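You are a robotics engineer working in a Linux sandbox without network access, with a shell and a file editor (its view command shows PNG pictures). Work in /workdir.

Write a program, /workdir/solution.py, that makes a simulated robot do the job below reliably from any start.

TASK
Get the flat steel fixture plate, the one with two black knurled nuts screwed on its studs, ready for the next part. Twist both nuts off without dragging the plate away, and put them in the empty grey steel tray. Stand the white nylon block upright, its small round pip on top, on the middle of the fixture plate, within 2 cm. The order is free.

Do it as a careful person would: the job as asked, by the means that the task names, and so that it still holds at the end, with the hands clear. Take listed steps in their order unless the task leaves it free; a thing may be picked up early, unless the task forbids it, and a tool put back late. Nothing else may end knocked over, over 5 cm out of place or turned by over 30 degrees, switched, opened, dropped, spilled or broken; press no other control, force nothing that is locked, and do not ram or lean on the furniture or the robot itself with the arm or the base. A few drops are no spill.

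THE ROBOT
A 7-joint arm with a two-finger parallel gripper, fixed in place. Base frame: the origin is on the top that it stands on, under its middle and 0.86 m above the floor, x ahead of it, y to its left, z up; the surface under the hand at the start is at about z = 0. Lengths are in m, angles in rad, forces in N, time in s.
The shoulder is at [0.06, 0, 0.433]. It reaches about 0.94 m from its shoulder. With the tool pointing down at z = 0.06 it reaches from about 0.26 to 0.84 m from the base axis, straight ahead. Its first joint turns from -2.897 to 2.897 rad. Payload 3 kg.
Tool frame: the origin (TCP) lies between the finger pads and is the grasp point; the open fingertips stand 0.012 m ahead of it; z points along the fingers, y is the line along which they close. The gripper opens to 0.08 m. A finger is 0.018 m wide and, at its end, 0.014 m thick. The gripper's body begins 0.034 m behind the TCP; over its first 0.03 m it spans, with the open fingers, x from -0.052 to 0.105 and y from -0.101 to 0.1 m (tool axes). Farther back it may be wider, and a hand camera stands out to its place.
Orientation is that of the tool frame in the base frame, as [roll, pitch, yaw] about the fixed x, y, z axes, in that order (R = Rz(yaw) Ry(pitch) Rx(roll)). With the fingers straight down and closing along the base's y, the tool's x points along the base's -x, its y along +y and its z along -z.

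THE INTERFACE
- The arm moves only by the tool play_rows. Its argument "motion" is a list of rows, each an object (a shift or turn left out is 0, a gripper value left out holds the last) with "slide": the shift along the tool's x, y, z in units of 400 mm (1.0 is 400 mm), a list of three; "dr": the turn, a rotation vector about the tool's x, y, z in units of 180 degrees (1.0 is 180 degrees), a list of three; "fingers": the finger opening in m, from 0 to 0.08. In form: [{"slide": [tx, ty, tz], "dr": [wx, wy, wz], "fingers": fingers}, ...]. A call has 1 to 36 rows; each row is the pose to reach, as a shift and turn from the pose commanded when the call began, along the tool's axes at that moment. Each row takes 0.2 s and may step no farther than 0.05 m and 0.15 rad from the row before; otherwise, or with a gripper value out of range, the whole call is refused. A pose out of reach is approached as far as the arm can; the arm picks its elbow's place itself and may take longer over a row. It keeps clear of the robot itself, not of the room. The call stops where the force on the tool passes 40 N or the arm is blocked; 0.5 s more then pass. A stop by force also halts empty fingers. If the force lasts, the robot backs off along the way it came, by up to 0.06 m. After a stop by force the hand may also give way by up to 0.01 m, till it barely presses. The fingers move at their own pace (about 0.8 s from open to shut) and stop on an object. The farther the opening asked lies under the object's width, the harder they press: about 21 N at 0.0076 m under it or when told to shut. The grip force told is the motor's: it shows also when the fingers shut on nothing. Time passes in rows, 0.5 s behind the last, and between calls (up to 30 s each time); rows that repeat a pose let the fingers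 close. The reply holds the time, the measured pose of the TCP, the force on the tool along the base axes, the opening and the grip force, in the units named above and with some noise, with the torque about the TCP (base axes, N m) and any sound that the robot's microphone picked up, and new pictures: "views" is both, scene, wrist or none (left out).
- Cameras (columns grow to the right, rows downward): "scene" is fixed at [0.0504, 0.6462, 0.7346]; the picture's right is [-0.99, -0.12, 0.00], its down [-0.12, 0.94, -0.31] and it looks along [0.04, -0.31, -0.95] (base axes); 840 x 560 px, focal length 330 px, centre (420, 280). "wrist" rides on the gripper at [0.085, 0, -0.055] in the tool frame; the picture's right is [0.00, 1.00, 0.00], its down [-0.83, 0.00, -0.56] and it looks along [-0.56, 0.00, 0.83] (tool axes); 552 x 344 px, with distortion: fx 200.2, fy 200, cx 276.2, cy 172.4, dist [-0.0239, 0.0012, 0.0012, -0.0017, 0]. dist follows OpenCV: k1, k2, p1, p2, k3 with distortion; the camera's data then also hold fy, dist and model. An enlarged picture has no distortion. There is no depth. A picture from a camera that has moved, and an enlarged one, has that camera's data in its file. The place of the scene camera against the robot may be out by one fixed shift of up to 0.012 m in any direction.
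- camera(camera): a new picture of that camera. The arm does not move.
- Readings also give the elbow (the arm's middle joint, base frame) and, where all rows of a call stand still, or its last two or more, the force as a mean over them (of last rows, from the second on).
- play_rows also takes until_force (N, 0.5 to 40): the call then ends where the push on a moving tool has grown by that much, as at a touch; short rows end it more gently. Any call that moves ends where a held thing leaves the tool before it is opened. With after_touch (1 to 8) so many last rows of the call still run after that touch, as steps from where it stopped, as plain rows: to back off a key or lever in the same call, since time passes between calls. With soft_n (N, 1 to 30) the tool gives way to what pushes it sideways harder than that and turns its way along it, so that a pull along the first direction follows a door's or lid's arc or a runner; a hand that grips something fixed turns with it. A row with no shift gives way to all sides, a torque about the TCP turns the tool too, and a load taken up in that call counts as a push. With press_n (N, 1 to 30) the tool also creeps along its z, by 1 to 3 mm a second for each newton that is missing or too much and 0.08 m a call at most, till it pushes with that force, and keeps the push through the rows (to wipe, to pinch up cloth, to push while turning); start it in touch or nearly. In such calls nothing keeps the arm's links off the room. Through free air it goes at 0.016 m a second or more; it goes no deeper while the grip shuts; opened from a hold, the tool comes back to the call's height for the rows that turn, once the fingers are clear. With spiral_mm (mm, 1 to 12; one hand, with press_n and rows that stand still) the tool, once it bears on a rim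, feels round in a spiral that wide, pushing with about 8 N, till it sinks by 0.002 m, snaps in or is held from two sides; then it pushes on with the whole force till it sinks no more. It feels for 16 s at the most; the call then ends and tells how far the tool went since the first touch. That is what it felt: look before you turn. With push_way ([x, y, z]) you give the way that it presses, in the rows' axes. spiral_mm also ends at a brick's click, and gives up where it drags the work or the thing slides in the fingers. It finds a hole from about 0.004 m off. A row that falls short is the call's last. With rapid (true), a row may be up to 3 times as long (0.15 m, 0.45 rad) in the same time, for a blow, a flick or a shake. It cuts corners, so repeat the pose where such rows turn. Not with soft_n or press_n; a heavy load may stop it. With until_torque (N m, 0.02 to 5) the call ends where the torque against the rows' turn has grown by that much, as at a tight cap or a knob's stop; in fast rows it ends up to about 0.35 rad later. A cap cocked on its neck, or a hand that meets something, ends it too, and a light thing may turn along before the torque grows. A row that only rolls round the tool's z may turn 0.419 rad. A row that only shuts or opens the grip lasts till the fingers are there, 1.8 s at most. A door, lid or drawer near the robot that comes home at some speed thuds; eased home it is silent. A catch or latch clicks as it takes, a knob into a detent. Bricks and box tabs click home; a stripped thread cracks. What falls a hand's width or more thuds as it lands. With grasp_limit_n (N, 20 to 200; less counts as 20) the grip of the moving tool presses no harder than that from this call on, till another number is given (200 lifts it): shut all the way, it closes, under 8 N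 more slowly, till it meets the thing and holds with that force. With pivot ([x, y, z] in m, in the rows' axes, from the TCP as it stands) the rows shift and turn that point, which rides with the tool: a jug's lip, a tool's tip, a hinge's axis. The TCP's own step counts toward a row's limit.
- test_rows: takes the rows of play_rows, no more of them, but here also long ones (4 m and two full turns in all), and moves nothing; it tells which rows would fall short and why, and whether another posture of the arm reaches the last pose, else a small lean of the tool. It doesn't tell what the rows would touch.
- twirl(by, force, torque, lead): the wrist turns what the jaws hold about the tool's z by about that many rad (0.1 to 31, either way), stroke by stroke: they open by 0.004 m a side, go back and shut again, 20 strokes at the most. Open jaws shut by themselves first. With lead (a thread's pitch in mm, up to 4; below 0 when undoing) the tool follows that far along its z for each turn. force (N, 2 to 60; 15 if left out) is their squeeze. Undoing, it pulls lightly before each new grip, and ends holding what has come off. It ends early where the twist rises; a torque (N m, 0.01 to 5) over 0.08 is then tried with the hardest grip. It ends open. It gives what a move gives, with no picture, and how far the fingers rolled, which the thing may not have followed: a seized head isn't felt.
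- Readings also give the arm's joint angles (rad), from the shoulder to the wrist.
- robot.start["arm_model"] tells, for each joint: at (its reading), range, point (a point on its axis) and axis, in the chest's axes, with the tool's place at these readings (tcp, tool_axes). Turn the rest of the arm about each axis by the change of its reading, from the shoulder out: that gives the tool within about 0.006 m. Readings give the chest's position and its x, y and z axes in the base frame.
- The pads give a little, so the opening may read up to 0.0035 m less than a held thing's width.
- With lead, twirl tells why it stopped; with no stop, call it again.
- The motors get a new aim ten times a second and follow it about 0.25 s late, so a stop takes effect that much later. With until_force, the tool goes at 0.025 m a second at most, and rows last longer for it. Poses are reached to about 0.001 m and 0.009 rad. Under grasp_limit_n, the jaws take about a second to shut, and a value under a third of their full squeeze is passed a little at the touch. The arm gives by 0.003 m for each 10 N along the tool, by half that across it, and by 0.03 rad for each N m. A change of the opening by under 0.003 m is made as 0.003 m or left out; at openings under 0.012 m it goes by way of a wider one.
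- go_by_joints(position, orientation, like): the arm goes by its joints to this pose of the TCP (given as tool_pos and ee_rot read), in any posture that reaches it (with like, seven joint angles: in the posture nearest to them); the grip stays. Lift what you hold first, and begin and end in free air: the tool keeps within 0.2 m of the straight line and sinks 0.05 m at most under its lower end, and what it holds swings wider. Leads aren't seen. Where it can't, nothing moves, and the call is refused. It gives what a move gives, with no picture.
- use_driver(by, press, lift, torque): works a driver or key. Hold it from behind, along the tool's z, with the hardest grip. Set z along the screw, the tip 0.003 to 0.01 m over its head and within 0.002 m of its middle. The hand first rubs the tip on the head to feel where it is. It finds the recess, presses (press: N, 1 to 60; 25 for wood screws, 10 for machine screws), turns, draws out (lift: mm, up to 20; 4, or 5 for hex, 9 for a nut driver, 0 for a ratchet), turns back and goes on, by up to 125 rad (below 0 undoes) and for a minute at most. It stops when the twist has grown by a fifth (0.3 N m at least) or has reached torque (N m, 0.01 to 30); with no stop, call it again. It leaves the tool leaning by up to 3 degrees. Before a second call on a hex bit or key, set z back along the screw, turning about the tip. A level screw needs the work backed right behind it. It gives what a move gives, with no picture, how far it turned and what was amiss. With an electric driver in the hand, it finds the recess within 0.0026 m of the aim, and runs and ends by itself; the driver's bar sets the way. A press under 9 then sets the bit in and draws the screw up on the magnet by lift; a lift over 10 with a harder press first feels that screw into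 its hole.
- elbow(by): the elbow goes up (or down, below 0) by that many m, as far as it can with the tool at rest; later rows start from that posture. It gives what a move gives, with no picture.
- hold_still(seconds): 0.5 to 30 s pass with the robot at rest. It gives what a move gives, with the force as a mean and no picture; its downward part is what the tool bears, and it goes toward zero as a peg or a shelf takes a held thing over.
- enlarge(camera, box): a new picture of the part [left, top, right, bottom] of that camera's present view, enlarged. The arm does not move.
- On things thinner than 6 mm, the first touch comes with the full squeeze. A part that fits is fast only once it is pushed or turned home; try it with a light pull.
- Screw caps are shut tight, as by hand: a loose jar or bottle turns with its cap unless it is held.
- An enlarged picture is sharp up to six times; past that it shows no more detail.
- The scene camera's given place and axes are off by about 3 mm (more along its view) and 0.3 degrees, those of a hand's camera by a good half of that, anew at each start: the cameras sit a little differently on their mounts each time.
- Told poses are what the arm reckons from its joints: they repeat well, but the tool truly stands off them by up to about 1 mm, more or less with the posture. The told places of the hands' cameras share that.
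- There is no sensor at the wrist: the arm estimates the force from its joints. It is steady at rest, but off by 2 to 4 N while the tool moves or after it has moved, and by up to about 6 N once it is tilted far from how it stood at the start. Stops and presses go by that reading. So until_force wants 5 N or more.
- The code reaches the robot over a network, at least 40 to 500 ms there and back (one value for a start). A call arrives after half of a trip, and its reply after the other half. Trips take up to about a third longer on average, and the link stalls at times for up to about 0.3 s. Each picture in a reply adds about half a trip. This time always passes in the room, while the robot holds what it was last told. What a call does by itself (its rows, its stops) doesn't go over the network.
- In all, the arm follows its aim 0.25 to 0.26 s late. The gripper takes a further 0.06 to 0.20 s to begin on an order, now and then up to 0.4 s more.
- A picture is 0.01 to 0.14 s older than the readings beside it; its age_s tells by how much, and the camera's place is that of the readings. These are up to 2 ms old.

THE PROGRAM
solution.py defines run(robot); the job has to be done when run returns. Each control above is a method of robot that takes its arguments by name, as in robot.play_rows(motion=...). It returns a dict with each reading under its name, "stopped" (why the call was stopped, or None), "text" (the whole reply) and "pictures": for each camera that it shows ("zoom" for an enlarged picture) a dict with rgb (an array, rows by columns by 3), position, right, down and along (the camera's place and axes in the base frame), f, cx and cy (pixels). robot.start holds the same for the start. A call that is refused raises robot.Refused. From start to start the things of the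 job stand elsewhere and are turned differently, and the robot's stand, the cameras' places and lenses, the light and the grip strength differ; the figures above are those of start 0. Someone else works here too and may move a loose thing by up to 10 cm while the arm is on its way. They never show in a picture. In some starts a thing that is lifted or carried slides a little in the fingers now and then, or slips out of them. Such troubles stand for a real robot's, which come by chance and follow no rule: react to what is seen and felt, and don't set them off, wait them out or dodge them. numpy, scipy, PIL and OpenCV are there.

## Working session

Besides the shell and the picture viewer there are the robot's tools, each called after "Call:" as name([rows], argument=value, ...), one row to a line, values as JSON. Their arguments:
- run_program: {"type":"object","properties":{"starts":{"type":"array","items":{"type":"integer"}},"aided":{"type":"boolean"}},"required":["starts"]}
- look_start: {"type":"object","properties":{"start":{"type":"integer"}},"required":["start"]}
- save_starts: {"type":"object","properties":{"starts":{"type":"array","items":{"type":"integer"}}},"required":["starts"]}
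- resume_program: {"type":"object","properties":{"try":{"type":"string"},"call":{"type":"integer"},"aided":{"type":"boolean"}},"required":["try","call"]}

Start 0 reads:
clock: 0.0
tool_pos: [0.3331, 0.2986, 0.2595]
ee_rot: [-3.142, 0.0, -3.14]
wrist_force: [0.0, 0.0, 0.0]
torque: [0.0, 0.0, 0.0]
grip_width: 0.0799
finger_force: 0.1
joint angles: [0.771, -0.098, 0.061, 2.709, 0.01, 0.532, 0.82]
elbow: [0.0931, 0.0389, 0.756]
chest position: [0.0, -0.0001, 0.433]
chest axes: [[1.0, -0.0002, 0.0], [0.0002, 1.0, 0.0], [0.0, 0.0, 1.0]]
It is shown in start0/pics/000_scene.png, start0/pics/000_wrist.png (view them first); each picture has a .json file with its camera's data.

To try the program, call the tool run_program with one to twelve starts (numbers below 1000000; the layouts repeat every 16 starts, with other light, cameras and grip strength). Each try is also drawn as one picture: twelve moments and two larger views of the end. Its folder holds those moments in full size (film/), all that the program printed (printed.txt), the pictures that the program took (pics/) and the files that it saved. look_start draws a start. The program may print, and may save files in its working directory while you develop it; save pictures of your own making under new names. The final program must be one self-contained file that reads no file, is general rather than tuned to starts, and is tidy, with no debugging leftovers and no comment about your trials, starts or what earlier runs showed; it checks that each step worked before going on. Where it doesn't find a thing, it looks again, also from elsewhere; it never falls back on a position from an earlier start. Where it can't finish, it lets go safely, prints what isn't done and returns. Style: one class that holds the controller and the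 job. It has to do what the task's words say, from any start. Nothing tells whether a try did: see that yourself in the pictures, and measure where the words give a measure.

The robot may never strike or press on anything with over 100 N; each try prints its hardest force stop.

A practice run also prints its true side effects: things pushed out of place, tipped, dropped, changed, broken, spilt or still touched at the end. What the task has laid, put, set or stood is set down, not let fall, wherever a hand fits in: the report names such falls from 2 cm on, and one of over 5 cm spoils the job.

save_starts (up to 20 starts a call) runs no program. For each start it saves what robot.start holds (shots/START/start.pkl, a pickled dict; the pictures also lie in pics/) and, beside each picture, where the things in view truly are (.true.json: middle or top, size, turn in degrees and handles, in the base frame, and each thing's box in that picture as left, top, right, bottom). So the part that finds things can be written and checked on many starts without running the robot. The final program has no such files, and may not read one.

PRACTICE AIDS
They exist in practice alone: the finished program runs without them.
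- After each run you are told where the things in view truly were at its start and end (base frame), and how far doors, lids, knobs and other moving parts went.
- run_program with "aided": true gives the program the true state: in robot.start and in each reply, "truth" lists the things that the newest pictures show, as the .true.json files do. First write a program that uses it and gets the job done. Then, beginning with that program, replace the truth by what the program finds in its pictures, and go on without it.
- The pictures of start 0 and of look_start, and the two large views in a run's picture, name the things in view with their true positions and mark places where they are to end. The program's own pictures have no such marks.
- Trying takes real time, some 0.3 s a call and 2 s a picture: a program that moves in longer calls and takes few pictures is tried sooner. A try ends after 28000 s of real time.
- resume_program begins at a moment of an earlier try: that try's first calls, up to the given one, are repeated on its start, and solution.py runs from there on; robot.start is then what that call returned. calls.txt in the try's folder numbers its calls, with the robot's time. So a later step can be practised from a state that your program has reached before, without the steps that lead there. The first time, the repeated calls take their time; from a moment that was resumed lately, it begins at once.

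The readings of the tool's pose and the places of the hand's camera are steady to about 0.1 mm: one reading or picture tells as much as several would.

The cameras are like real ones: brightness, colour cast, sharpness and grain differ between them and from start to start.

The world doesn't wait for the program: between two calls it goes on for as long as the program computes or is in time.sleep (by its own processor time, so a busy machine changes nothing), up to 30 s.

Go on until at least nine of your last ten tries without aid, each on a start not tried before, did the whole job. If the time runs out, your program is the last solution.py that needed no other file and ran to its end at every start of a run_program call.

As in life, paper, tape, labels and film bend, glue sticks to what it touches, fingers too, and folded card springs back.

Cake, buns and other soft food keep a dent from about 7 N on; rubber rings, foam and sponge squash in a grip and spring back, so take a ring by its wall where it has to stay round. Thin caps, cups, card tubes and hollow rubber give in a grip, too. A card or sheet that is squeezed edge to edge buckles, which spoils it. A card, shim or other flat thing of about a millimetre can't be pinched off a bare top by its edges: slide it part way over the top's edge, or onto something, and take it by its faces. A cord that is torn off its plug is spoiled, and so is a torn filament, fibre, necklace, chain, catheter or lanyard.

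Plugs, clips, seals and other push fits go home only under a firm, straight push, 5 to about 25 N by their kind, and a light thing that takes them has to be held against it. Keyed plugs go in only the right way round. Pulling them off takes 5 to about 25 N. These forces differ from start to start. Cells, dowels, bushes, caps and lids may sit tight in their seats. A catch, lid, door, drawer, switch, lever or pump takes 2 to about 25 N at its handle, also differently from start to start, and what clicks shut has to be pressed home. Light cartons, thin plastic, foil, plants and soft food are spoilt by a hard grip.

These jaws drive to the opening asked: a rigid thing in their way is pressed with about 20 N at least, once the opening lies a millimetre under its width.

```bash
cd /workdir; ls -laR . | head -50; cat start0/pics/*.json; nproc; python3 -c "import numpy, scipy, cv2, PIL; print(numpy.__version__, scipy.__version__, cv2.__version__, PIL.__version__)"
```

```text
.:
total 16
drwxr-xr-x  4 agent agent 4096 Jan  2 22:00 .
drwxr-xr-x 22 root  root  4096 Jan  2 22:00 ..
drwxr-xr-x  2 agent agent 4096 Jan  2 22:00 pics
drwxr-xr-x  3 agent agent 4096 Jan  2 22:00 start0

./pics:
total 8
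drwxr-xr-x 2 agent agent 4096 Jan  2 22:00 .
drwxr-xr-x 4 agent agent 4096 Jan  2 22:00 ..

./start0:
total 12
drwxr-xr-x 3 agent agent 4096 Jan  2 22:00 .
drwxr-xr-x 4 agent agent 4096 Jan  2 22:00 ..
drwxr-xr-x 2 agent agent 4096 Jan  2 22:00 pics

./start0/pics:
total 944
drwxr-xr-x 2 agent agent   4096 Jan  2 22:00 .
drwxr-xr-x 3 agent agent   4096 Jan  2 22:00 ..
-rw-r--r-- 1 agent agent    199 Jan  1  1970 000_scene.json
-rw-r--r-- 1 agent agent 694879 Jan  1  1970 000_scene.png
-rw-r--r-- 1 agent agent    275 Jan  1  1970 000_wrist.json
-rw-r--r-- 1 agent agent 251606 Jan  1  1970 000_wrist.png
{"position": [0.0504, 0.6462, 0.7346], "right": [-0.9922, -0.1246, 0.0], "down": [-0.1184, 0.9422, -0.3136], "along": [0.0391, -0.3111, -0.9496], "f": 330.2, "cx": 420.0, "cy": 280.0, "age_s": 0.114}{"position": [0.2479, 0.2988, 0.3153], "right": [-0.0025, 1.0, -0.0009], "down": [0.8275, 0.0026, 0.5615], "along": [0.5615, 0.0006, -0.8275], "f": 200.2, "cx": 276.2, "cy": 172.4, "fy": 200.0, "dist": [-0.0239, 0.0012, 0.0012, -0.0017, 0], "model": "radial", "age_s": 0.029}2
2.3.5 1.16.1 4.12.0 12.3.0
```

View /workdir/start0/pics/000_scene.png

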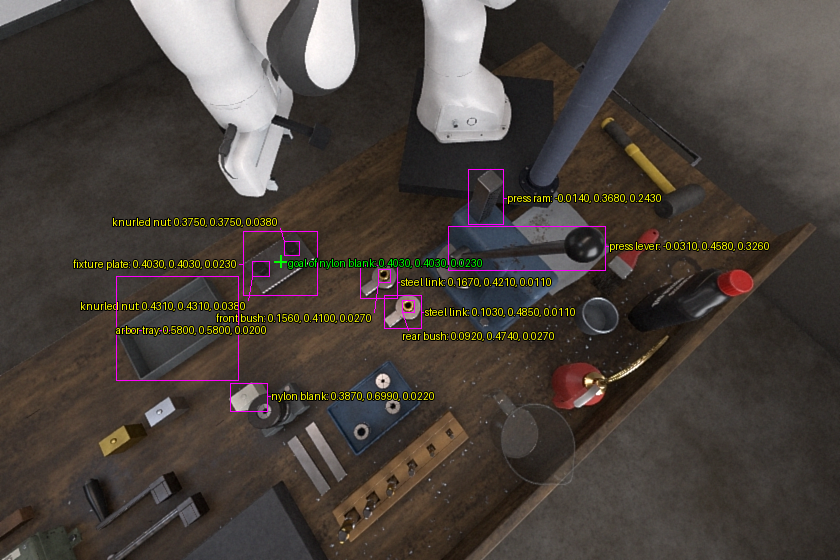

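View /workdir/start0/pics/000_wrist.png

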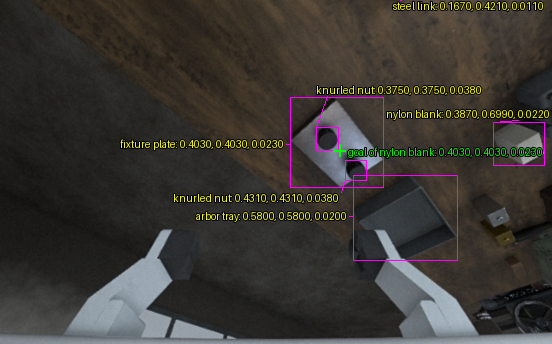

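Call:
save_starts(starts=[0,1,2,3,4,5,6,7,8,9,10,11,12,13,14,15])

```text
shots/0: start.pkl, pics/000_scene.true.json, pics/000_wrist.true.json
shots/1: start.pkl, pics/000_scene.true.json, pics/000_wrist.true.json
shots/2: start.pkl, pics/000_scene.true.json, pics/000_wrist.true.json
shots/3: start.pkl, pics/000_scene.true.json, pics/000_wrist.true.json
shots/4: start.pkl, pics/000_scene.true.json, pics/000_wrist.true.json
shots/5: start.pkl, pics/000_scene.true.json, pics/000_wrist.true.json
shots/6: start.pkl, pics/000_scene.true.json, pics/000_wrist.true.json
shots/7: start.pkl, pics/000_scene.true.json, pics/000_wrist.true.json
shots/8: start.pkl, pics/000_scene.true.json, pics/000_wrist.true.json
shots/9: start.pkl, pics/000_scene.true.json, pics/000_wrist.true.json
shots/10: start.pkl, pics/000_scene.true.json, pics/000_wrist.true.json
shots/11: start.pkl, pics/000_scene.true.json, pics/000_wrist.true.json
shots/12: start.pkl, pics/000_scene.true.json, pics/000_wrist.true.json
shots/13: start.pkl, pics/000_scene.true.json, pics/000_wrist.true.json
shots/14: start.pkl, pics/000_scene.true.json, pics/000_wrist.true.json
shots/15: start.pkl, pics/000_scene.true.json, pics/000_wrist.true.json
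```

```bash
cd /workdir; ls shots/0 shots/0/pics; cat shots/0/pics/000_scene.true.json; echo; cat shots/0/pics/000_wrist.true.json; python3 -c "
import pickle
d=pickle.load(open('shots/0/start.pkl','rb'))
for k,v in d.items():
    if k=='pictures':
        for c,p in v.items(): print(c,{a:(b if a!='rgb' else b.shape) for a,b in p.items()})
    else: print(k,v)
"
```

```text
shots/0:
pics
start.pkl

shots/0/pics:
000_scene.json
000_scene.png
000_scene.true.json
000_wrist.json
000_wrist.png
000_wrist.true.json
{"time_s": 0.0, "things": [{"name": "fixture plate", "centre": [0.403, 0.403, 0.023], "size": [0.14, 0.09, 0.045], "yaw": 45.0, "tilt": 0, "foot_top_z": [0.0, 0.045], "box": [243, 231, 317, 295]}, {"name": "arbor tray", "top": [0.58, 0.58, 0.004], "size": [0.194, 0.124], "yaw": 45.0}, {"name": "nylon blank", "centre": [0.387, 0.699, 0.022], "size": [0.05, 0.03, 0.044], "yaw": 45.0, "tilt": 0, "foot_top_z": [0.0, 0.044], "box": [230, 383, 267, 411]}, {"name": "knurled nut", "centre": [0.375, 0.375, 0.038], "size": [0.028, 0.028, 0.02], "yaw": 45.0, "tilt": 0, "foot_top_z": [0.028, 0.048], "box": [284, 241, 299, 255]}, {"name": "knurled nut", "centre": [0.431, 0.431, 0.038], "size": [0.028, 0.028, 0.02], "yaw": 45.0, "tilt": 0, "foot_top_z": [0.028, 0.048], "box": [252, 261, 269, 276]}, {"name": "front bush", "centre": [0.156, 0.41, 0.027], "moves": "slides", "axis": [0.0, 0.0, -1.0], "now": 0.0, "shut_open": [0.0, 0.016], "box": [378, 269, 390, 282]}, {"name": "steel link", "centre": [0.167, 0.421, 0.011], "size": [0.088, 0.056, 0.022], "yaw": 45.0, "tilt": 0, "foot_top_z": [0.0, 0.022], "box": [360, 265, 397, 298]}, {"name": "press ram", "centre": [-0.014, 0.368, 0.243], "moves": "slides", "axis": [0.0, 0.0, -1.0], "now": 0.0, "shut_open": [0.0, 0.06], "box": [468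, 169, 503, 224]}, {"name": "rear bush", "centre": [0.092, 0.474, 0.027], "moves": "slides", "axis": [0.0, 0.0, -1.0], "now": 0.0, "shut_open": [0.0, 0.016], "box": [402, 300, 414, 312]}, {"name": "steel link", "centre": [0.103, 0.485, 0.011], "size": [0.088, 0.056, 0.022], "yaw": 45.0, "tilt": 0, "foot_top_z": [0.0, 0.022], "box": [384, 295, 421, 328]}, {"name": "press lever", "centre": [-0.031, 0.458, 0.326], "handles": [[-0.078, 0.506, 0.475]], "moves": "turns", "axis": [0.71, 0.71, 0.0], "pivot": [0.003, 0.424, 0.22], "now": 0.0, "shut_open": [0.0, 150.0], "box": [448, 226, 605, 270]}, {"name": "arbor tray", "centre": [0.58, 0.58, 0.02], "size": [0.2, 0.13, 0.04], "yaw": 45.0, "tilt": 0, "foot_top_z": [0.0, 0.04], "box": [116, 276, 238, 380]}]}
{"time_s": 0.0, "things": [{"name": "fixture plate", "centre": [0.403, 0.403, 0.023], "size": [0.14, 0.09, 0.045], "yaw": 45.0, "tilt": 0, "foot_top_z": [0.0, 0.045], "box": [290, 97, 383, 187]}, {"name": "arbor tray", "top": [0.58, 0.58, 0.004], "size": [0.194, 0.124], "yaw": 45.0}, {"name": "nylon blank", "centre": [0.387, 0.699, 0.022], "size": [0.05, 0.03, 0.044], "yaw": 45.0, "tilt": 0, "foot_top_z": [0.0, 0.044], "box": [493, 122, 544, 165]}, {"name": "knurled nut", "centre": [0.375, 0.375, 0.038], "size": [0.028, 0.028, 0.02], "yaw": 45.0, "tilt": 0, "foot_top_z": [0.028, 0.048], "box": [316, 127, 338, 150]}, {"name": "knurled nut", "centre": [0.431, 0.431, 0.038], "size": [0.028, 0.028, 0.02], "yaw": 45.0, "tilt": 0, "foot_top_z": [0.028, 0.048], "box": [345, 160, 366, 180]}, {"name": "front bush", "centre": [0.156, 0.41, 0.027], "moves": "slides", "axis": [0.0, 0.0, -1.0], "now": 0.0, "shut_open": [0.0, 0.016]}, {"name": "steel link", "centre": [0.167, 0.421, 0.011], "size": [0.088, 0.056, 0.022], "yaw": 45.0, "tilt":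 0, "foot_top_z": [0.0, 0.022], "box": [393, -9, 409, -2]}, {"name": "press ram", "centre": [-0.014, 0.368, 0.243], "moves": "slides", "axis": [0.0, 0.0, -1.0], "now": 0.0, "shut_open": [0.0, 0.06]}, {"name": "rear bush", "centre": [0.092, 0.474, 0.027], "moves": "slides", "axis": [0.0, 0.0, -1.0], "now": 0.0, "shut_open": [0.0, 0.016]}, {"name": "steel link", "centre": [0.103, 0.485, 0.011], "size": [0.088, 0.056, 0.022], "yaw": 45.0, "tilt": 0, "foot_top_z": [0.0, 0.022]}, {"name": "press lever", "centre": [-0.031, 0.458, 0.326], "handles": [[-0.078, 0.506, 0.475]], "moves": "turns", "axis": [0.71, 0.71, 0.0], "pivot": [0.003, 0.424, 0.22], "now": 0.0, "shut_open": [0.0, 150.0]}, {"name": "arbor tray", "centre": [0.58, 0.58, 0.02], "size": [0.2, 0.13, 0.04], "yaw": 45.0, "tilt": 0, "foot_top_z": [0.0, 0.04], "box": [353, 175, 457, 260]}]}stopped None
text clock: 0.0
tool_pos: [0.3331, 0.2986, 0.2595]
ee_rot: [-3.142, 0.0, -3.14]
wrist_force: [0.0, 0.0, 0.0]
torque: [0.0, 0.0, 0.0]
grip_width: 0.0799
finger_force: 0.1
joint angles: [0.771, -0.098, 0.061, 2.709, 0.01, 0.532, 0.82]
elbow: [0.0931, 0.0389, 0.756]
chest position: [0.0, -0.0001, 0.433]
chest axes: [[1.0, -0.0002, 0.0], [0.0002, 1.0, 0.0], [0.0, 0.0, 1.0]]
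clock 0.0
tool_pos [0.3331, 0.2986, 0.2595]
ee_rot [-3.142, 0.0, -3.14]
wrist_force [0.0, 0.0, 0.0]
torque [0.0, 0.0, 0.0]
grip_width 0.0799
finger_force 0.1
joint angles [0.771, -0.098, 0.061, 2.709, 0.01, 0.532, 0.82]
elbow [0.0931, 0.0389, 0.756]
chest position [0.0, -0.0001, 0.433]
chest axes [[1.0, -0.0002, 0.0], [0.0002, 1.0, 0.0], [0.0, 0.0, 1.0]]
scene {'position': array([0.0504, 0.6462, 0.7346]), 'right': array([-0.9922, -0.1246,  0.    ]), 'down': array([-0.1184,  0.9422, -0.3136]), 'along': array([ 0.0391, -0.3111, -0.9496]), 'f': 330.2, 'cx': 420.0, 'cy': 280.0, 'age_s': 0.114, 'rgb': (560, 840, 3)}
wrist {'position': array([0.2479, 0.2988, 0.3153]), 'right': array([-2.5e-03,  1.0e+00, -9.0e-04]), 'down': array([0.8275, 0.0026, 0.5615]), 'along': array([ 5.615e-01,  6.000e-04, -8.275e-01]), 'f': 200.2, 'cx': 276.2, 'cy': 172.4, 'fy': 200.0, 'dist': array([-0.0239,  0.0012,  0.0012, -0.0017,  0.    ]), 'model': 'radial', 'age_s': 0.029, 'rgb': (344, 552, 3)}
arm_model {'at': [0.77109, -0.09844, 0.06126, 2.70805, 0.01047, 0.53233, 0.8203], 'range': [[-2.86234, 2.86234], [-1.72788, 1.72788], [-2.86234, 2.86234], [0.10472, 3.03687], [-2.86234, 2.86234], [-0.57596, 3.12414], [-3.64774, 2.07694]], 'point': [[0.06, 0.0, 0.0], [0.06, 0.0, 0.0], [0.0377, -0.0217, 0.3145], [0.093, 0.0391, 0.3226], [0.2732, 0.2345, 0.0335], [0.2732, 0.2345, 0.0335], [0.3331, 0.2989, -0.0736]], 'axis': [[0.0, 0.0, 1.0], [-0.697, 0.7171, 0.0], [-0.0705, -0.0685, 0.9952], [-0.7394, 0.6733, -0.006], [0.3453, 0.3714, -0.8619], [-0.7333, 0.6799, -0.0007], [0.0003, -0.0008, -1.0]], 'slides': [False, False, False, False, False, False, False], 'tcp': [0.3331, 0.2988, -0.1736], 'tool_axes': [[-1.0, -0.0028, -0.0003], [-0.0028, 1.0, -0.0008], [0.0003, -0.0008, -1.0]]}
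```

```bash
cd /workdir; python3 -c "
import pickle,json,numpy as np
for s in range(16):
    d=pickle.load(open(f'shots/{s}/start.pkl','rb'))
    print('---',s,d['tool_pos'],d['ee_rot'],d['joint angles'],d['chest position'], 'scene',d['scene']['position'],d['scene']['along'],d['scene']['f'],d['scene']['rgb'].shape,d['wrist']['f'])
    seen=set()
    for c in ('scene','wrist'):
        t=json.load(open(f'shots/{s}/pics/000_{c}.true.json'))
        for th in t['things']:
            key=(th['name'],tuple(th.get('centre',th.get('top'))))
            if key in seen or 'top' in th: continue
            seen.add(key)
            if any(k in th['name'] for k in ('plate','nut','tray','nylon','lever')):
                print('   ',c,th['name'],th.get('centre'),th.get('size'),th.get('yaw'),th.get('tilt'),th.get('foot_top_z'))
"
```

```text
Traceback (most recent call last):
  File "<string>", line 5, in <module>
    print('---',s,d['tool_pos'],d['ee_rot'],d['joint angles'],d['chest position'], 'scene',d['scene']['position'],d['scene']['along'],d['scene']['f'],d['scene']['rgb'].shape,d['wrist']['f'])
                                                                                           ~^^^^^^^^^
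KeyError: 'scene'
```

```bash
cd /workdir; mkdir -p view; python3 -c "
import pickle,numpy as np,cv2
from PIL import Image
for g in range(4):
    ims=[pickle.load(open(f'shots/{s}/start.pkl','rb'))['scene']['rgb'] for s in range(4*g,4*g+4)]
    Image.fromarray(np.vstack([np.hstack(ims[:2]),np.hstack(ims[2:])])).save(f'view/scene{g}.png')
ims=[pickle.load(open(f'shots/{s}/start.pkl','rb'))['wrist']['rgb'] for s in range(16)]
Image.fromarray(np.vstack([np.hstack(ims[i:i+4]) for i in range(0,16,4)])).save('view/wrist.png')
"
```

```text
Traceback (most recent call last):
  File "<string>", line 5, in <module>
    ims=[pickle.load(open(f'shots/{s}/start.pkl','rb'))['scene']['rgb'] for s in range(4*g,4*g+4)]
         ~~~~~~~~~~~~~~~~~~~~~~~~~~~~~~~~~~~~~~~~~~~~~~^^^^^^^^^
KeyError: 'scene'
```

```bash
cd /workdir; python3 -c "
import pickle,json,numpy as np
for s in range(16):
    d=pickle.load(open(f'shots/{s}/start.pkl','rb'));P=d['pictures']
    print('---',s,d['tool_pos'],d['ee_rot'],d['joint angles'],d['chest position'], 'scene',P['scene']['position'],P['scene']['along'],P['scene']['f'],P['scene']['rgb'].shape,P['wrist']['f'])
    seen=set()
    for c in ('scene','wrist'):
        t=json.load(open(f'shots/{s}/pics/000_{c}.true.json'))
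        for th in t['things']:
            key=(th['name'],tuple(th.get('centre',th.get('top'))))
            if key in seen or 'top' in th: continue
            seen.add(key)
            if any(k in th['name'] for k in ('plate','nut','tray','nylon','lever')):
                print('   ',c,th['name'],th.get('centre'),th.get('size'),th.get('yaw'),th.get('tilt'),th.get('foot_top_z'))
"
```

```text
--- 0 [0.3331, 0.2986, 0.2595] [-3.142, 0.0, -3.14] [0.771, -0.098, 0.061, 2.709, 0.01, 0.532, 0.82] [0.0, -0.0001, 0.433] scene [0.0504 0.6462 0.7346] [ 0.0391 -0.3111 -0.9496] 330.2 (560, 840, 3) 200.2
    scene fixture plate [0.403, 0.403, 0.023] [0.14, 0.09, 0.045] 45.0 0 [0.0, 0.045]
    scene nylon blank [0.387, 0.699, 0.022] [0.05, 0.03, 0.044] 45.0 0 [0.0, 0.044]
    scene knurled nut [0.375, 0.375, 0.038] [0.028, 0.028, 0.02] 45.0 0 [0.028, 0.048]
    scene knurled nut [0.431, 0.431, 0.038] [0.028, 0.028, 0.02] 45.0 0 [0.028, 0.048]
    scene press lever [-0.031, 0.458, 0.326] None None None None
    scene arbor tray [0.58, 0.58, 0.02] [0.2, 0.13, 0.04] 45.0 0 [0.0, 0.04]
--- 1 [-0.0489, 0.6701, 0.3311] [3.14, 0.0, 3.141] [2.142, 0.545, -0.492, 1.635, 0.288, 1.035, 1.562] [-0.0001, -0.0001, 0.4329] scene [0.3964 0.5016 0.7347] [-0.3057  0.1354 -0.9424] 297.3 (560, 840, 3) 200.2
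    scene fixture plate [0.438, 0.438, 0.023] [0.14, 0.09, 0.045] 45.0 0 [0.0, 0.045]
    scene nylon blank [0.263, 0.58, 0.022] [0.05, 0.03, 0.044] 45.0 0 [0.0, 0.044]
    scene press lever [0.005, 0.493, 0.326] None None None None
--- 2 [0.0175, 0.4851, 0.2504] [-3.141, -0.002, 3.141] [2.129, 0.143, -0.461, 2.442, 0.119, 0.574, 1.574] [-0.0, -0.0, 0.4329] scene [0.3994 0.6433 0.5761] [-0.0463 -0.5574 -0.829 ] 301.9 (560, 840, 3) 200.2
    scene fixture plate [0.403, 0.403, 0.023] [0.14, 0.09, 0.045] 45.0 0 [0.0, 0.045]
    scene nylon blank [0.364, 0.496, 0.022] [0.05, 0.03, 0.044] 45.0 0 [0.0, 0.044]
    scene press lever [-0.031, 0.458, 0.326] None None None None
    scene collet tray [0.134, 0.686, 0.01] [0.16, 0.11, 0.02] 45.0 0 [0.0, 0.02]
--- 3 [0.3155, 0.3002, 0.2538] [3.141, 0.0, -3.14] [0.82, -0.11, 0.047, 2.745, 0.01, 0.506, 0.857] [-0.0, -0.0001, 0.433] scene [0.0517 0.6412 0.5781] [ 0.1403 -0.7364 -0.6618] 294.1 (560, 840, 3) 200.2
    scene fixture plate [0.403, 0.403, 0.023] [0.14, 0.09, 0.045] 45.0 0 [0.0, 0.045]
    scene nylon blank [0.414, 0.604, 0.022] [0.05, 0.03, 0.044] 45.0 0 [0.0, 0.044]
    scene knurled nut [0.375, 0.375, 0.038] [0.028, 0.028, 0.02] 45.0 0 [0.028, 0.048]
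    scene knurled nut [0.431, 0.431, 0.038] [0.028, 0.028, 0.02] 45.0 0 [0.028, 0.048]
    scene nylon pip [0.414, 0.604, 0.044] None None None None
    scene press lever [-0.031, 0.458, 0.326] None None None None
--- 4 [0.1863, 0.4461, 0.2838] [3.141, 0.0, 3.141] [1.286, -0.007, 0.009, 2.51, 0.0, 0.639, 1.295] [0.0, 0.0001, 0.433] scene [0.3993 0.6448 0.5753] [-0.0564 -0.4405 -0.896 ] 325.0 (560, 840, 3) 200.2
    scene fixture plate [0.474, 0.474, 0.023] [0.14, 0.09, 0.045] 45.0 0 [0.0, 0.045]
    scene nylon blank [0.281, 0.678, 0.022] [0.05, 0.03, 0.044] 45.0 0 [0.0, 0.044]
    scene press lever [0.04, 0.529, 0.326] None None None None
    scene nylon pip [0.281, 0.678, 0.044] None None None None
    scene knurled nut [0.445, 0.445, 0.038] [0.028, 0.028, 0.02] 45.0 0 [0.028, 0.048]
    scene knurled nut [0.502, 0.502, 0.038] [0.028, 0.028, 0.02] 45.0 0 [0.028, 0.048]
--- 5 [0.417, 0.225, 0.2314] [3.141, 0.0, 3.14] [0.545, 0.026, 0.017, 2.66, -0.002, 0.457, 0.565] [-0.0, -0.0002, 0.4328] scene [0.0576 0.6522 0.737 ] [ 0.6303  0.1902 -0.7527] 340.9 (560, 840, 3) 200.2
    scene fixture plate [0.438, 0.438, 0.023] [0.14, 0.09, 0.045] 45.0 0 [0.0, 0.045]
    scene nylon blank [0.441, 0.722, 0.022] [0.05, 0.03, 0.044] 45.0 0 [0.0, 0.044]
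    scene knurled nut [0.41, 0.41, 0.038] [0.028, 0.028, 0.02] 45.0 0 [0.028, 0.048]
    scene knurled nut [0.467, 0.467, 0.038] [0.028, 0.028, 0.02] 45.0 0 [0.028, 0.048]
--- 6 [0.3242, 0.3986, 0.3132] [-3.142, 0.0, 3.14] [0.963, -0.03, 0.023, 2.443, 0.002, 0.73, 0.986] [0.0001, 0.0, 0.433] scene [0.0567 0.6461 0.5769] [ 0.5627 -0.3261 -0.7596] 430.0 (560, 840, 3) 200.2
    scene fixture plate [0.438, 0.438, 0.023] [0.14, 0.09, 0.045] 45.0 0 [0.0, 0.045]
    scene nylon blank [0.245, 0.587, 0.022] [0.05, 0.03, 0.044] 45.0 0 [0.0, 0.044]
    scene knurled nut [0.41, 0.41, 0.038] [0.028, 0.028, 0.02] 45.0 0 [0.028, 0.048]
    scene knurled nut [0.467, 0.467, 0.038] [0.028, 0.028, 0.02] 45.0 0 [0.028, 0.048]
    scene press lever [0.005, 0.493, 0.326] None None None None
    scene nylon pip [0.245, 0.587, 0.044] None None None None
    scene collet nut [0.354, 0.749, 0.083] [0.062, 0.062, 0.033] 45.0 0 [0.066, 0.099]
--- 7 [0.1211, 0.4703, 0.3009] [3.14, 0.0, 3.142] [1.412, -0.017, 0.03, 2.466, 0.002, 0.691, 1.44] [0.0001, -0.0, 0.433] scene [0.3946 0.6488 0.5754] [-0.4483 -0.097  -0.8886] 281.5 (560, 840, 3) 200.2
    scene fixture plate [0.438, 0.438, 0.023] [0.14, 0.09, 0.045] 45.0 0 [0.0, 0.045]
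    scene nylon blank [0.49, 0.718, 0.022] [0.05, 0.03, 0.044] 45.0 0 [0.0, 0.044]
    scene press lever [0.005, 0.493, 0.326] None None None None
    scene collet tray [0.17, 0.721, 0.01] [0.16, 0.11, 0.02] 45.0 0 [0.0, 0.02]
    scene knurled nut [0.41, 0.41, 0.038] [0.028, 0.028, 0.02] 45.0 0 [0.028, 0.048]
--- 8 [0.4622, 0.2771, 0.3029] [3.142, 0.0, -3.141] [0.599, 0.016, 0.005, 2.417, 0.0, 0.709, 0.602] [0.0, 0.0001, 0.4329] scene [0.0562 0.6491 0.7358] [ 0.5145 -0.0732 -0.8544] 404.3 (560, 840, 3) 200.2
    scene fixture plate [0.438, 0.438, 0.023] [0.14, 0.09, 0.045] 45.0 0 [0.0, 0.045]
    scene nylon blank [0.248, 0.667, 0.022] [0.05, 0.03, 0.044] 45.0 0 [0.0, 0.044]
    scene knurled nut [0.41, 0.41, 0.038] [0.028, 0.028, 0.02] 45.0 0 [0.028, 0.048]
    scene knurled nut [0.467, 0.467, 0.038] [0.028, 0.028, 0.02] 45.0 0 [0.028, 0.048]
--- 9 [0.4629, 0.315, 0.3291] [-3.142, 0.0, 3.14] [0.653, 0.03, 0.01, 2.318, 0.0, 0.794, 0.665] [0.0, 0.0001, 0.4331] scene [0.225  0.6446 0.5765] [ 0.4179 -0.4495 -0.7895] 324.3 (560, 840, 3) 200.2
    scene fixture plate [0.403, 0.403, 0.023] [0.14, 0.09, 0.045] 45.0 0 [0.0, 0.045]
    scene nylon blank [0.531, 0.404, 0.022] [0.05, 0.03, 0.044] 45.0 0 [0.0, 0.044]
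    scene nylon pip [0.531, 0.404, 0.044] None None None None
    scene knurled nut [0.375, 0.375, 0.038] [0.028, 0.028, 0.02] 45.0 0 [0.028, 0.048]
    scene knurled nut [0.431, 0.431, 0.038] [0.028, 0.028, 0.02] 45.0 0 [0.028, 0.048]
    scene arbor tray [0.58, 0.58, 0.02] [0.2, 0.13, 0.04] 45.0 0 [0.0, 0.04]
--- 10 [0.1368, 0.3569, 0.2413] [3.142, 0.0, -3.141] [1.347, -0.148, 0.014, 2.836, 0.003, 0.454, 1.358] [0.0001, -0.0001, 0.4331] scene [ 0.3951 -0.6412  0.7396] [-0.4098  0.7371 -0.5373] 399.3 (560, 840, 3) 200.2
    scene fixture plate [0.474, 0.474, 0.023] [0.14, 0.09, 0.045] 45.0 0 [0.0, 0.045]
    scene nylon blank [0.328, 0.597, 0.022] [0.05, 0.03, 0.044] 45.0 0 [0.0, 0.044]
    scene press lever [0.04, 0.529, 0.326] None None None None
    scene nylon pip [0.328, 0.597, 0.044] None None None None
    scene knurled nut [0.446, 0.445, 0.038] [0.028, 0.028, 0.02] 45.0 0 [0.028, 0.048]
--- 11 [0.3239, 0.361, 0.2669] [-3.142, -0.002, 3.14] [0.934, -0.009, 0.005, 2.569, 0.002, 0.581, 0.941] [-0.0001, 0.0, 0.433] scene [0.0507 0.6446 0.7354] [ 0.0582 -0.4498 -0.8912] 408.9 (560, 840, 3) 200.2
    scene fixture plate [0.438, 0.438, 0.023] [0.14, 0.09, 0.045] 45.0 0 [0.0, 0.045]
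    scene nylon blank [0.203, 0.59, 0.022] [0.05, 0.03, 0.044] 45.0 0 [0.0, 0.044]
    scene knurled nut [0.41, 0.41, 0.038] [0.028, 0.028, 0.02] 45.0 0 [0.028, 0.048]
    scene knurled nut [0.467, 0.467, 0.038] [0.028, 0.028, 0.02] 45.0 0 [0.028, 0.048]
    scene nylon pip [0.203, 0.59, 0.044] None None None None
    scene press lever [0.005, 0.493, 0.326] None None None None
    scene collet nut [0.354, 0.749, 0.083] [0.062, 0.062, 0.033] 45.0 0 [0.066, 0.099]
--- 12 [0.1255, 0.3909, 0.2236] [3.141, 0.0, -3.141] [1.4, -0.009, 0.005, 2.74, 0.0, 0.41, 1.403] [0.0001, 0.0001, 0.4332] scene [ 0.4046 -0.639   0.5847] [ 0.3799  0.9183 -0.1116] 326.3 (560, 840, 3) 200.2
    scene fixture plate [0.474, 0.474, 0.023] [0.14, 0.09, 0.045] 45.0 0 [0.0, 0.045]
    scene nylon blank [0.426, 0.6, 0.022] [0.05, 0.03, 0.044] 45.0 0 [0.0, 0.044]
    scene press lever [0.04, 0.529, 0.326] None None None None
    scene knurled nut [0.445, 0.445, 0.038] [0.028, 0.028, 0.02] 45.0 0 [0.028, 0.048]
--- 13 [0.3503, 0.4359, 0.2306] [3.141, 0.0, -3.141] [1.014, 0.257, -0.03, 2.318, 0.014, 0.567, 0.974] [-0.0, -0.0001, 0.4328] scene [ 0.2129 -0.6404  0.5868] [-0.5857  0.8081  0.063 ] 281.5 (560, 840, 3) 200.2
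    scene fixture plate [0.438, 0.438, 0.023] [0.14, 0.09, 0.045] 45.0 0 [0.0, 0.045]
    scene nylon blank [0.335, 0.603, 0.022] [0.05, 0.03, 0.044] 45.0 0 [0.0, 0.044]
    scene knurled nut [0.41, 0.41, 0.038] [0.028, 0.028, 0.02] 45.0 0 [0.028, 0.048]
    scene knurled nut [0.467, 0.467, 0.038] [0.028, 0.028, 0.02] 45.0 0 [0.028, 0.048]
    scene nylon pip [0.335, 0.603, 0.044] None None None None
    scene collet nut [0.354, 0.749, 0.083] [0.062, 0.062, 0.033] 45.0 0 [0.066, 0.099]
    scene arbor tray [0.615, 0.615, 0.02] [0.2, 0.13, 0.04] 45.0 0 [0.0, 0.04]
    scene collet tray [0.17, 0.721, 0.01] [0.16, 0.11, 0.02] 45.0 0 [0.0, 0.02]
--- 14 [0.2193, 0.4177, 0.326] [3.142, 0.0, 3.141] [1.155, -0.143, 0.052, 2.534, 0.01, 0.75, 1.199] [0.0001, 0.0, 0.433] scene [0.0564 0.6449 0.5772] [ 0.528  -0.4246 -0.7355] 401.0 (560, 840, 3) 200.2
    scene fixture plate [0.403, 0.403, 0.023] [0.14, 0.09, 0.045] 45.0 0 [0.0, 0.045]
    scene nylon blank [0.309, 0.562, 0.022] [0.05, 0.03, 0.044] 45.0 0 [0.0, 0.044]
    scene press lever [-0.031, 0.458, 0.326] None None None None
    scene nylon pip [0.309, 0.562, 0.044] None None None None
    scene knurled nut [0.375, 0.375, 0.038] [0.028, 0.028, 0.02] 45.0 0 [0.028, 0.048]
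    scene knurled nut [0.431, 0.431, 0.038] [0.028, 0.028, 0.02] 45.0 0 [0.028, 0.048]
    scene collet nut [0.318, 0.714, 0.083] [0.062, 0.062, 0.033] 45.0 0 [0.066, 0.099]
--- 15 [0.4982, 0.255, 0.2465] [3.141, 0.0, 3.141] [0.513, 0.183, 0.014, 2.375, -0.005, 0.583, 0.531] [-0.0, -0.0002, 0.433] scene [ 0.2195 -0.4898  0.7397] [-0.0442  0.8466 -0.5304] 372.3 (560, 840, 3) 200.2
    scene fixture plate [0.42, 0.0, 0.023] [0.14, 0.09, 0.045] 0.0 0 [0.0, 0.045]
    scene nylon blank [0.696, 0.234, 0.022] [0.05, 0.03, 0.044] 0.0 0 [0.0, 0.044]
    scene collet nut [0.58, 0.28, 0.083] [0.062, 0.062, 0.033] 0.0 0 [0.066, 0.099]
    scene nylon pip [0.696, 0.234, 0.044] None None None None
    scene collet tray [0.43, 0.39, 0.01] [0.16, 0.11, 0.02] 0.0 0 [0.0, 0.02]
```

```bash
cd /workdir; mkdir -p view; python3 -c "
import pickle,numpy as np,cv2
from PIL import Image
for g in range(4):
    ims=[pickle.load(open(f'shots/{s}/start.pkl','rb'))['pictures']['scene']['rgb'] for s in range(4*g,4*g+4)]
    Image.fromarray(np.vstack([np.hstack(ims[:2]),np.hstack(ims[2:])])).save(f'view/scene{g}.png')
ims=[pickle.load(open(f'shots/{s}/start.pkl','rb'))['pictures']['wrist']['rgb'] for s in range(16)]
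Image.fromarray(np.vstack([np.hstack(ims[i:i+4]) for i in range(0,16,4)])).save('view/wrist.png')
"
```

```text
(no output)
```

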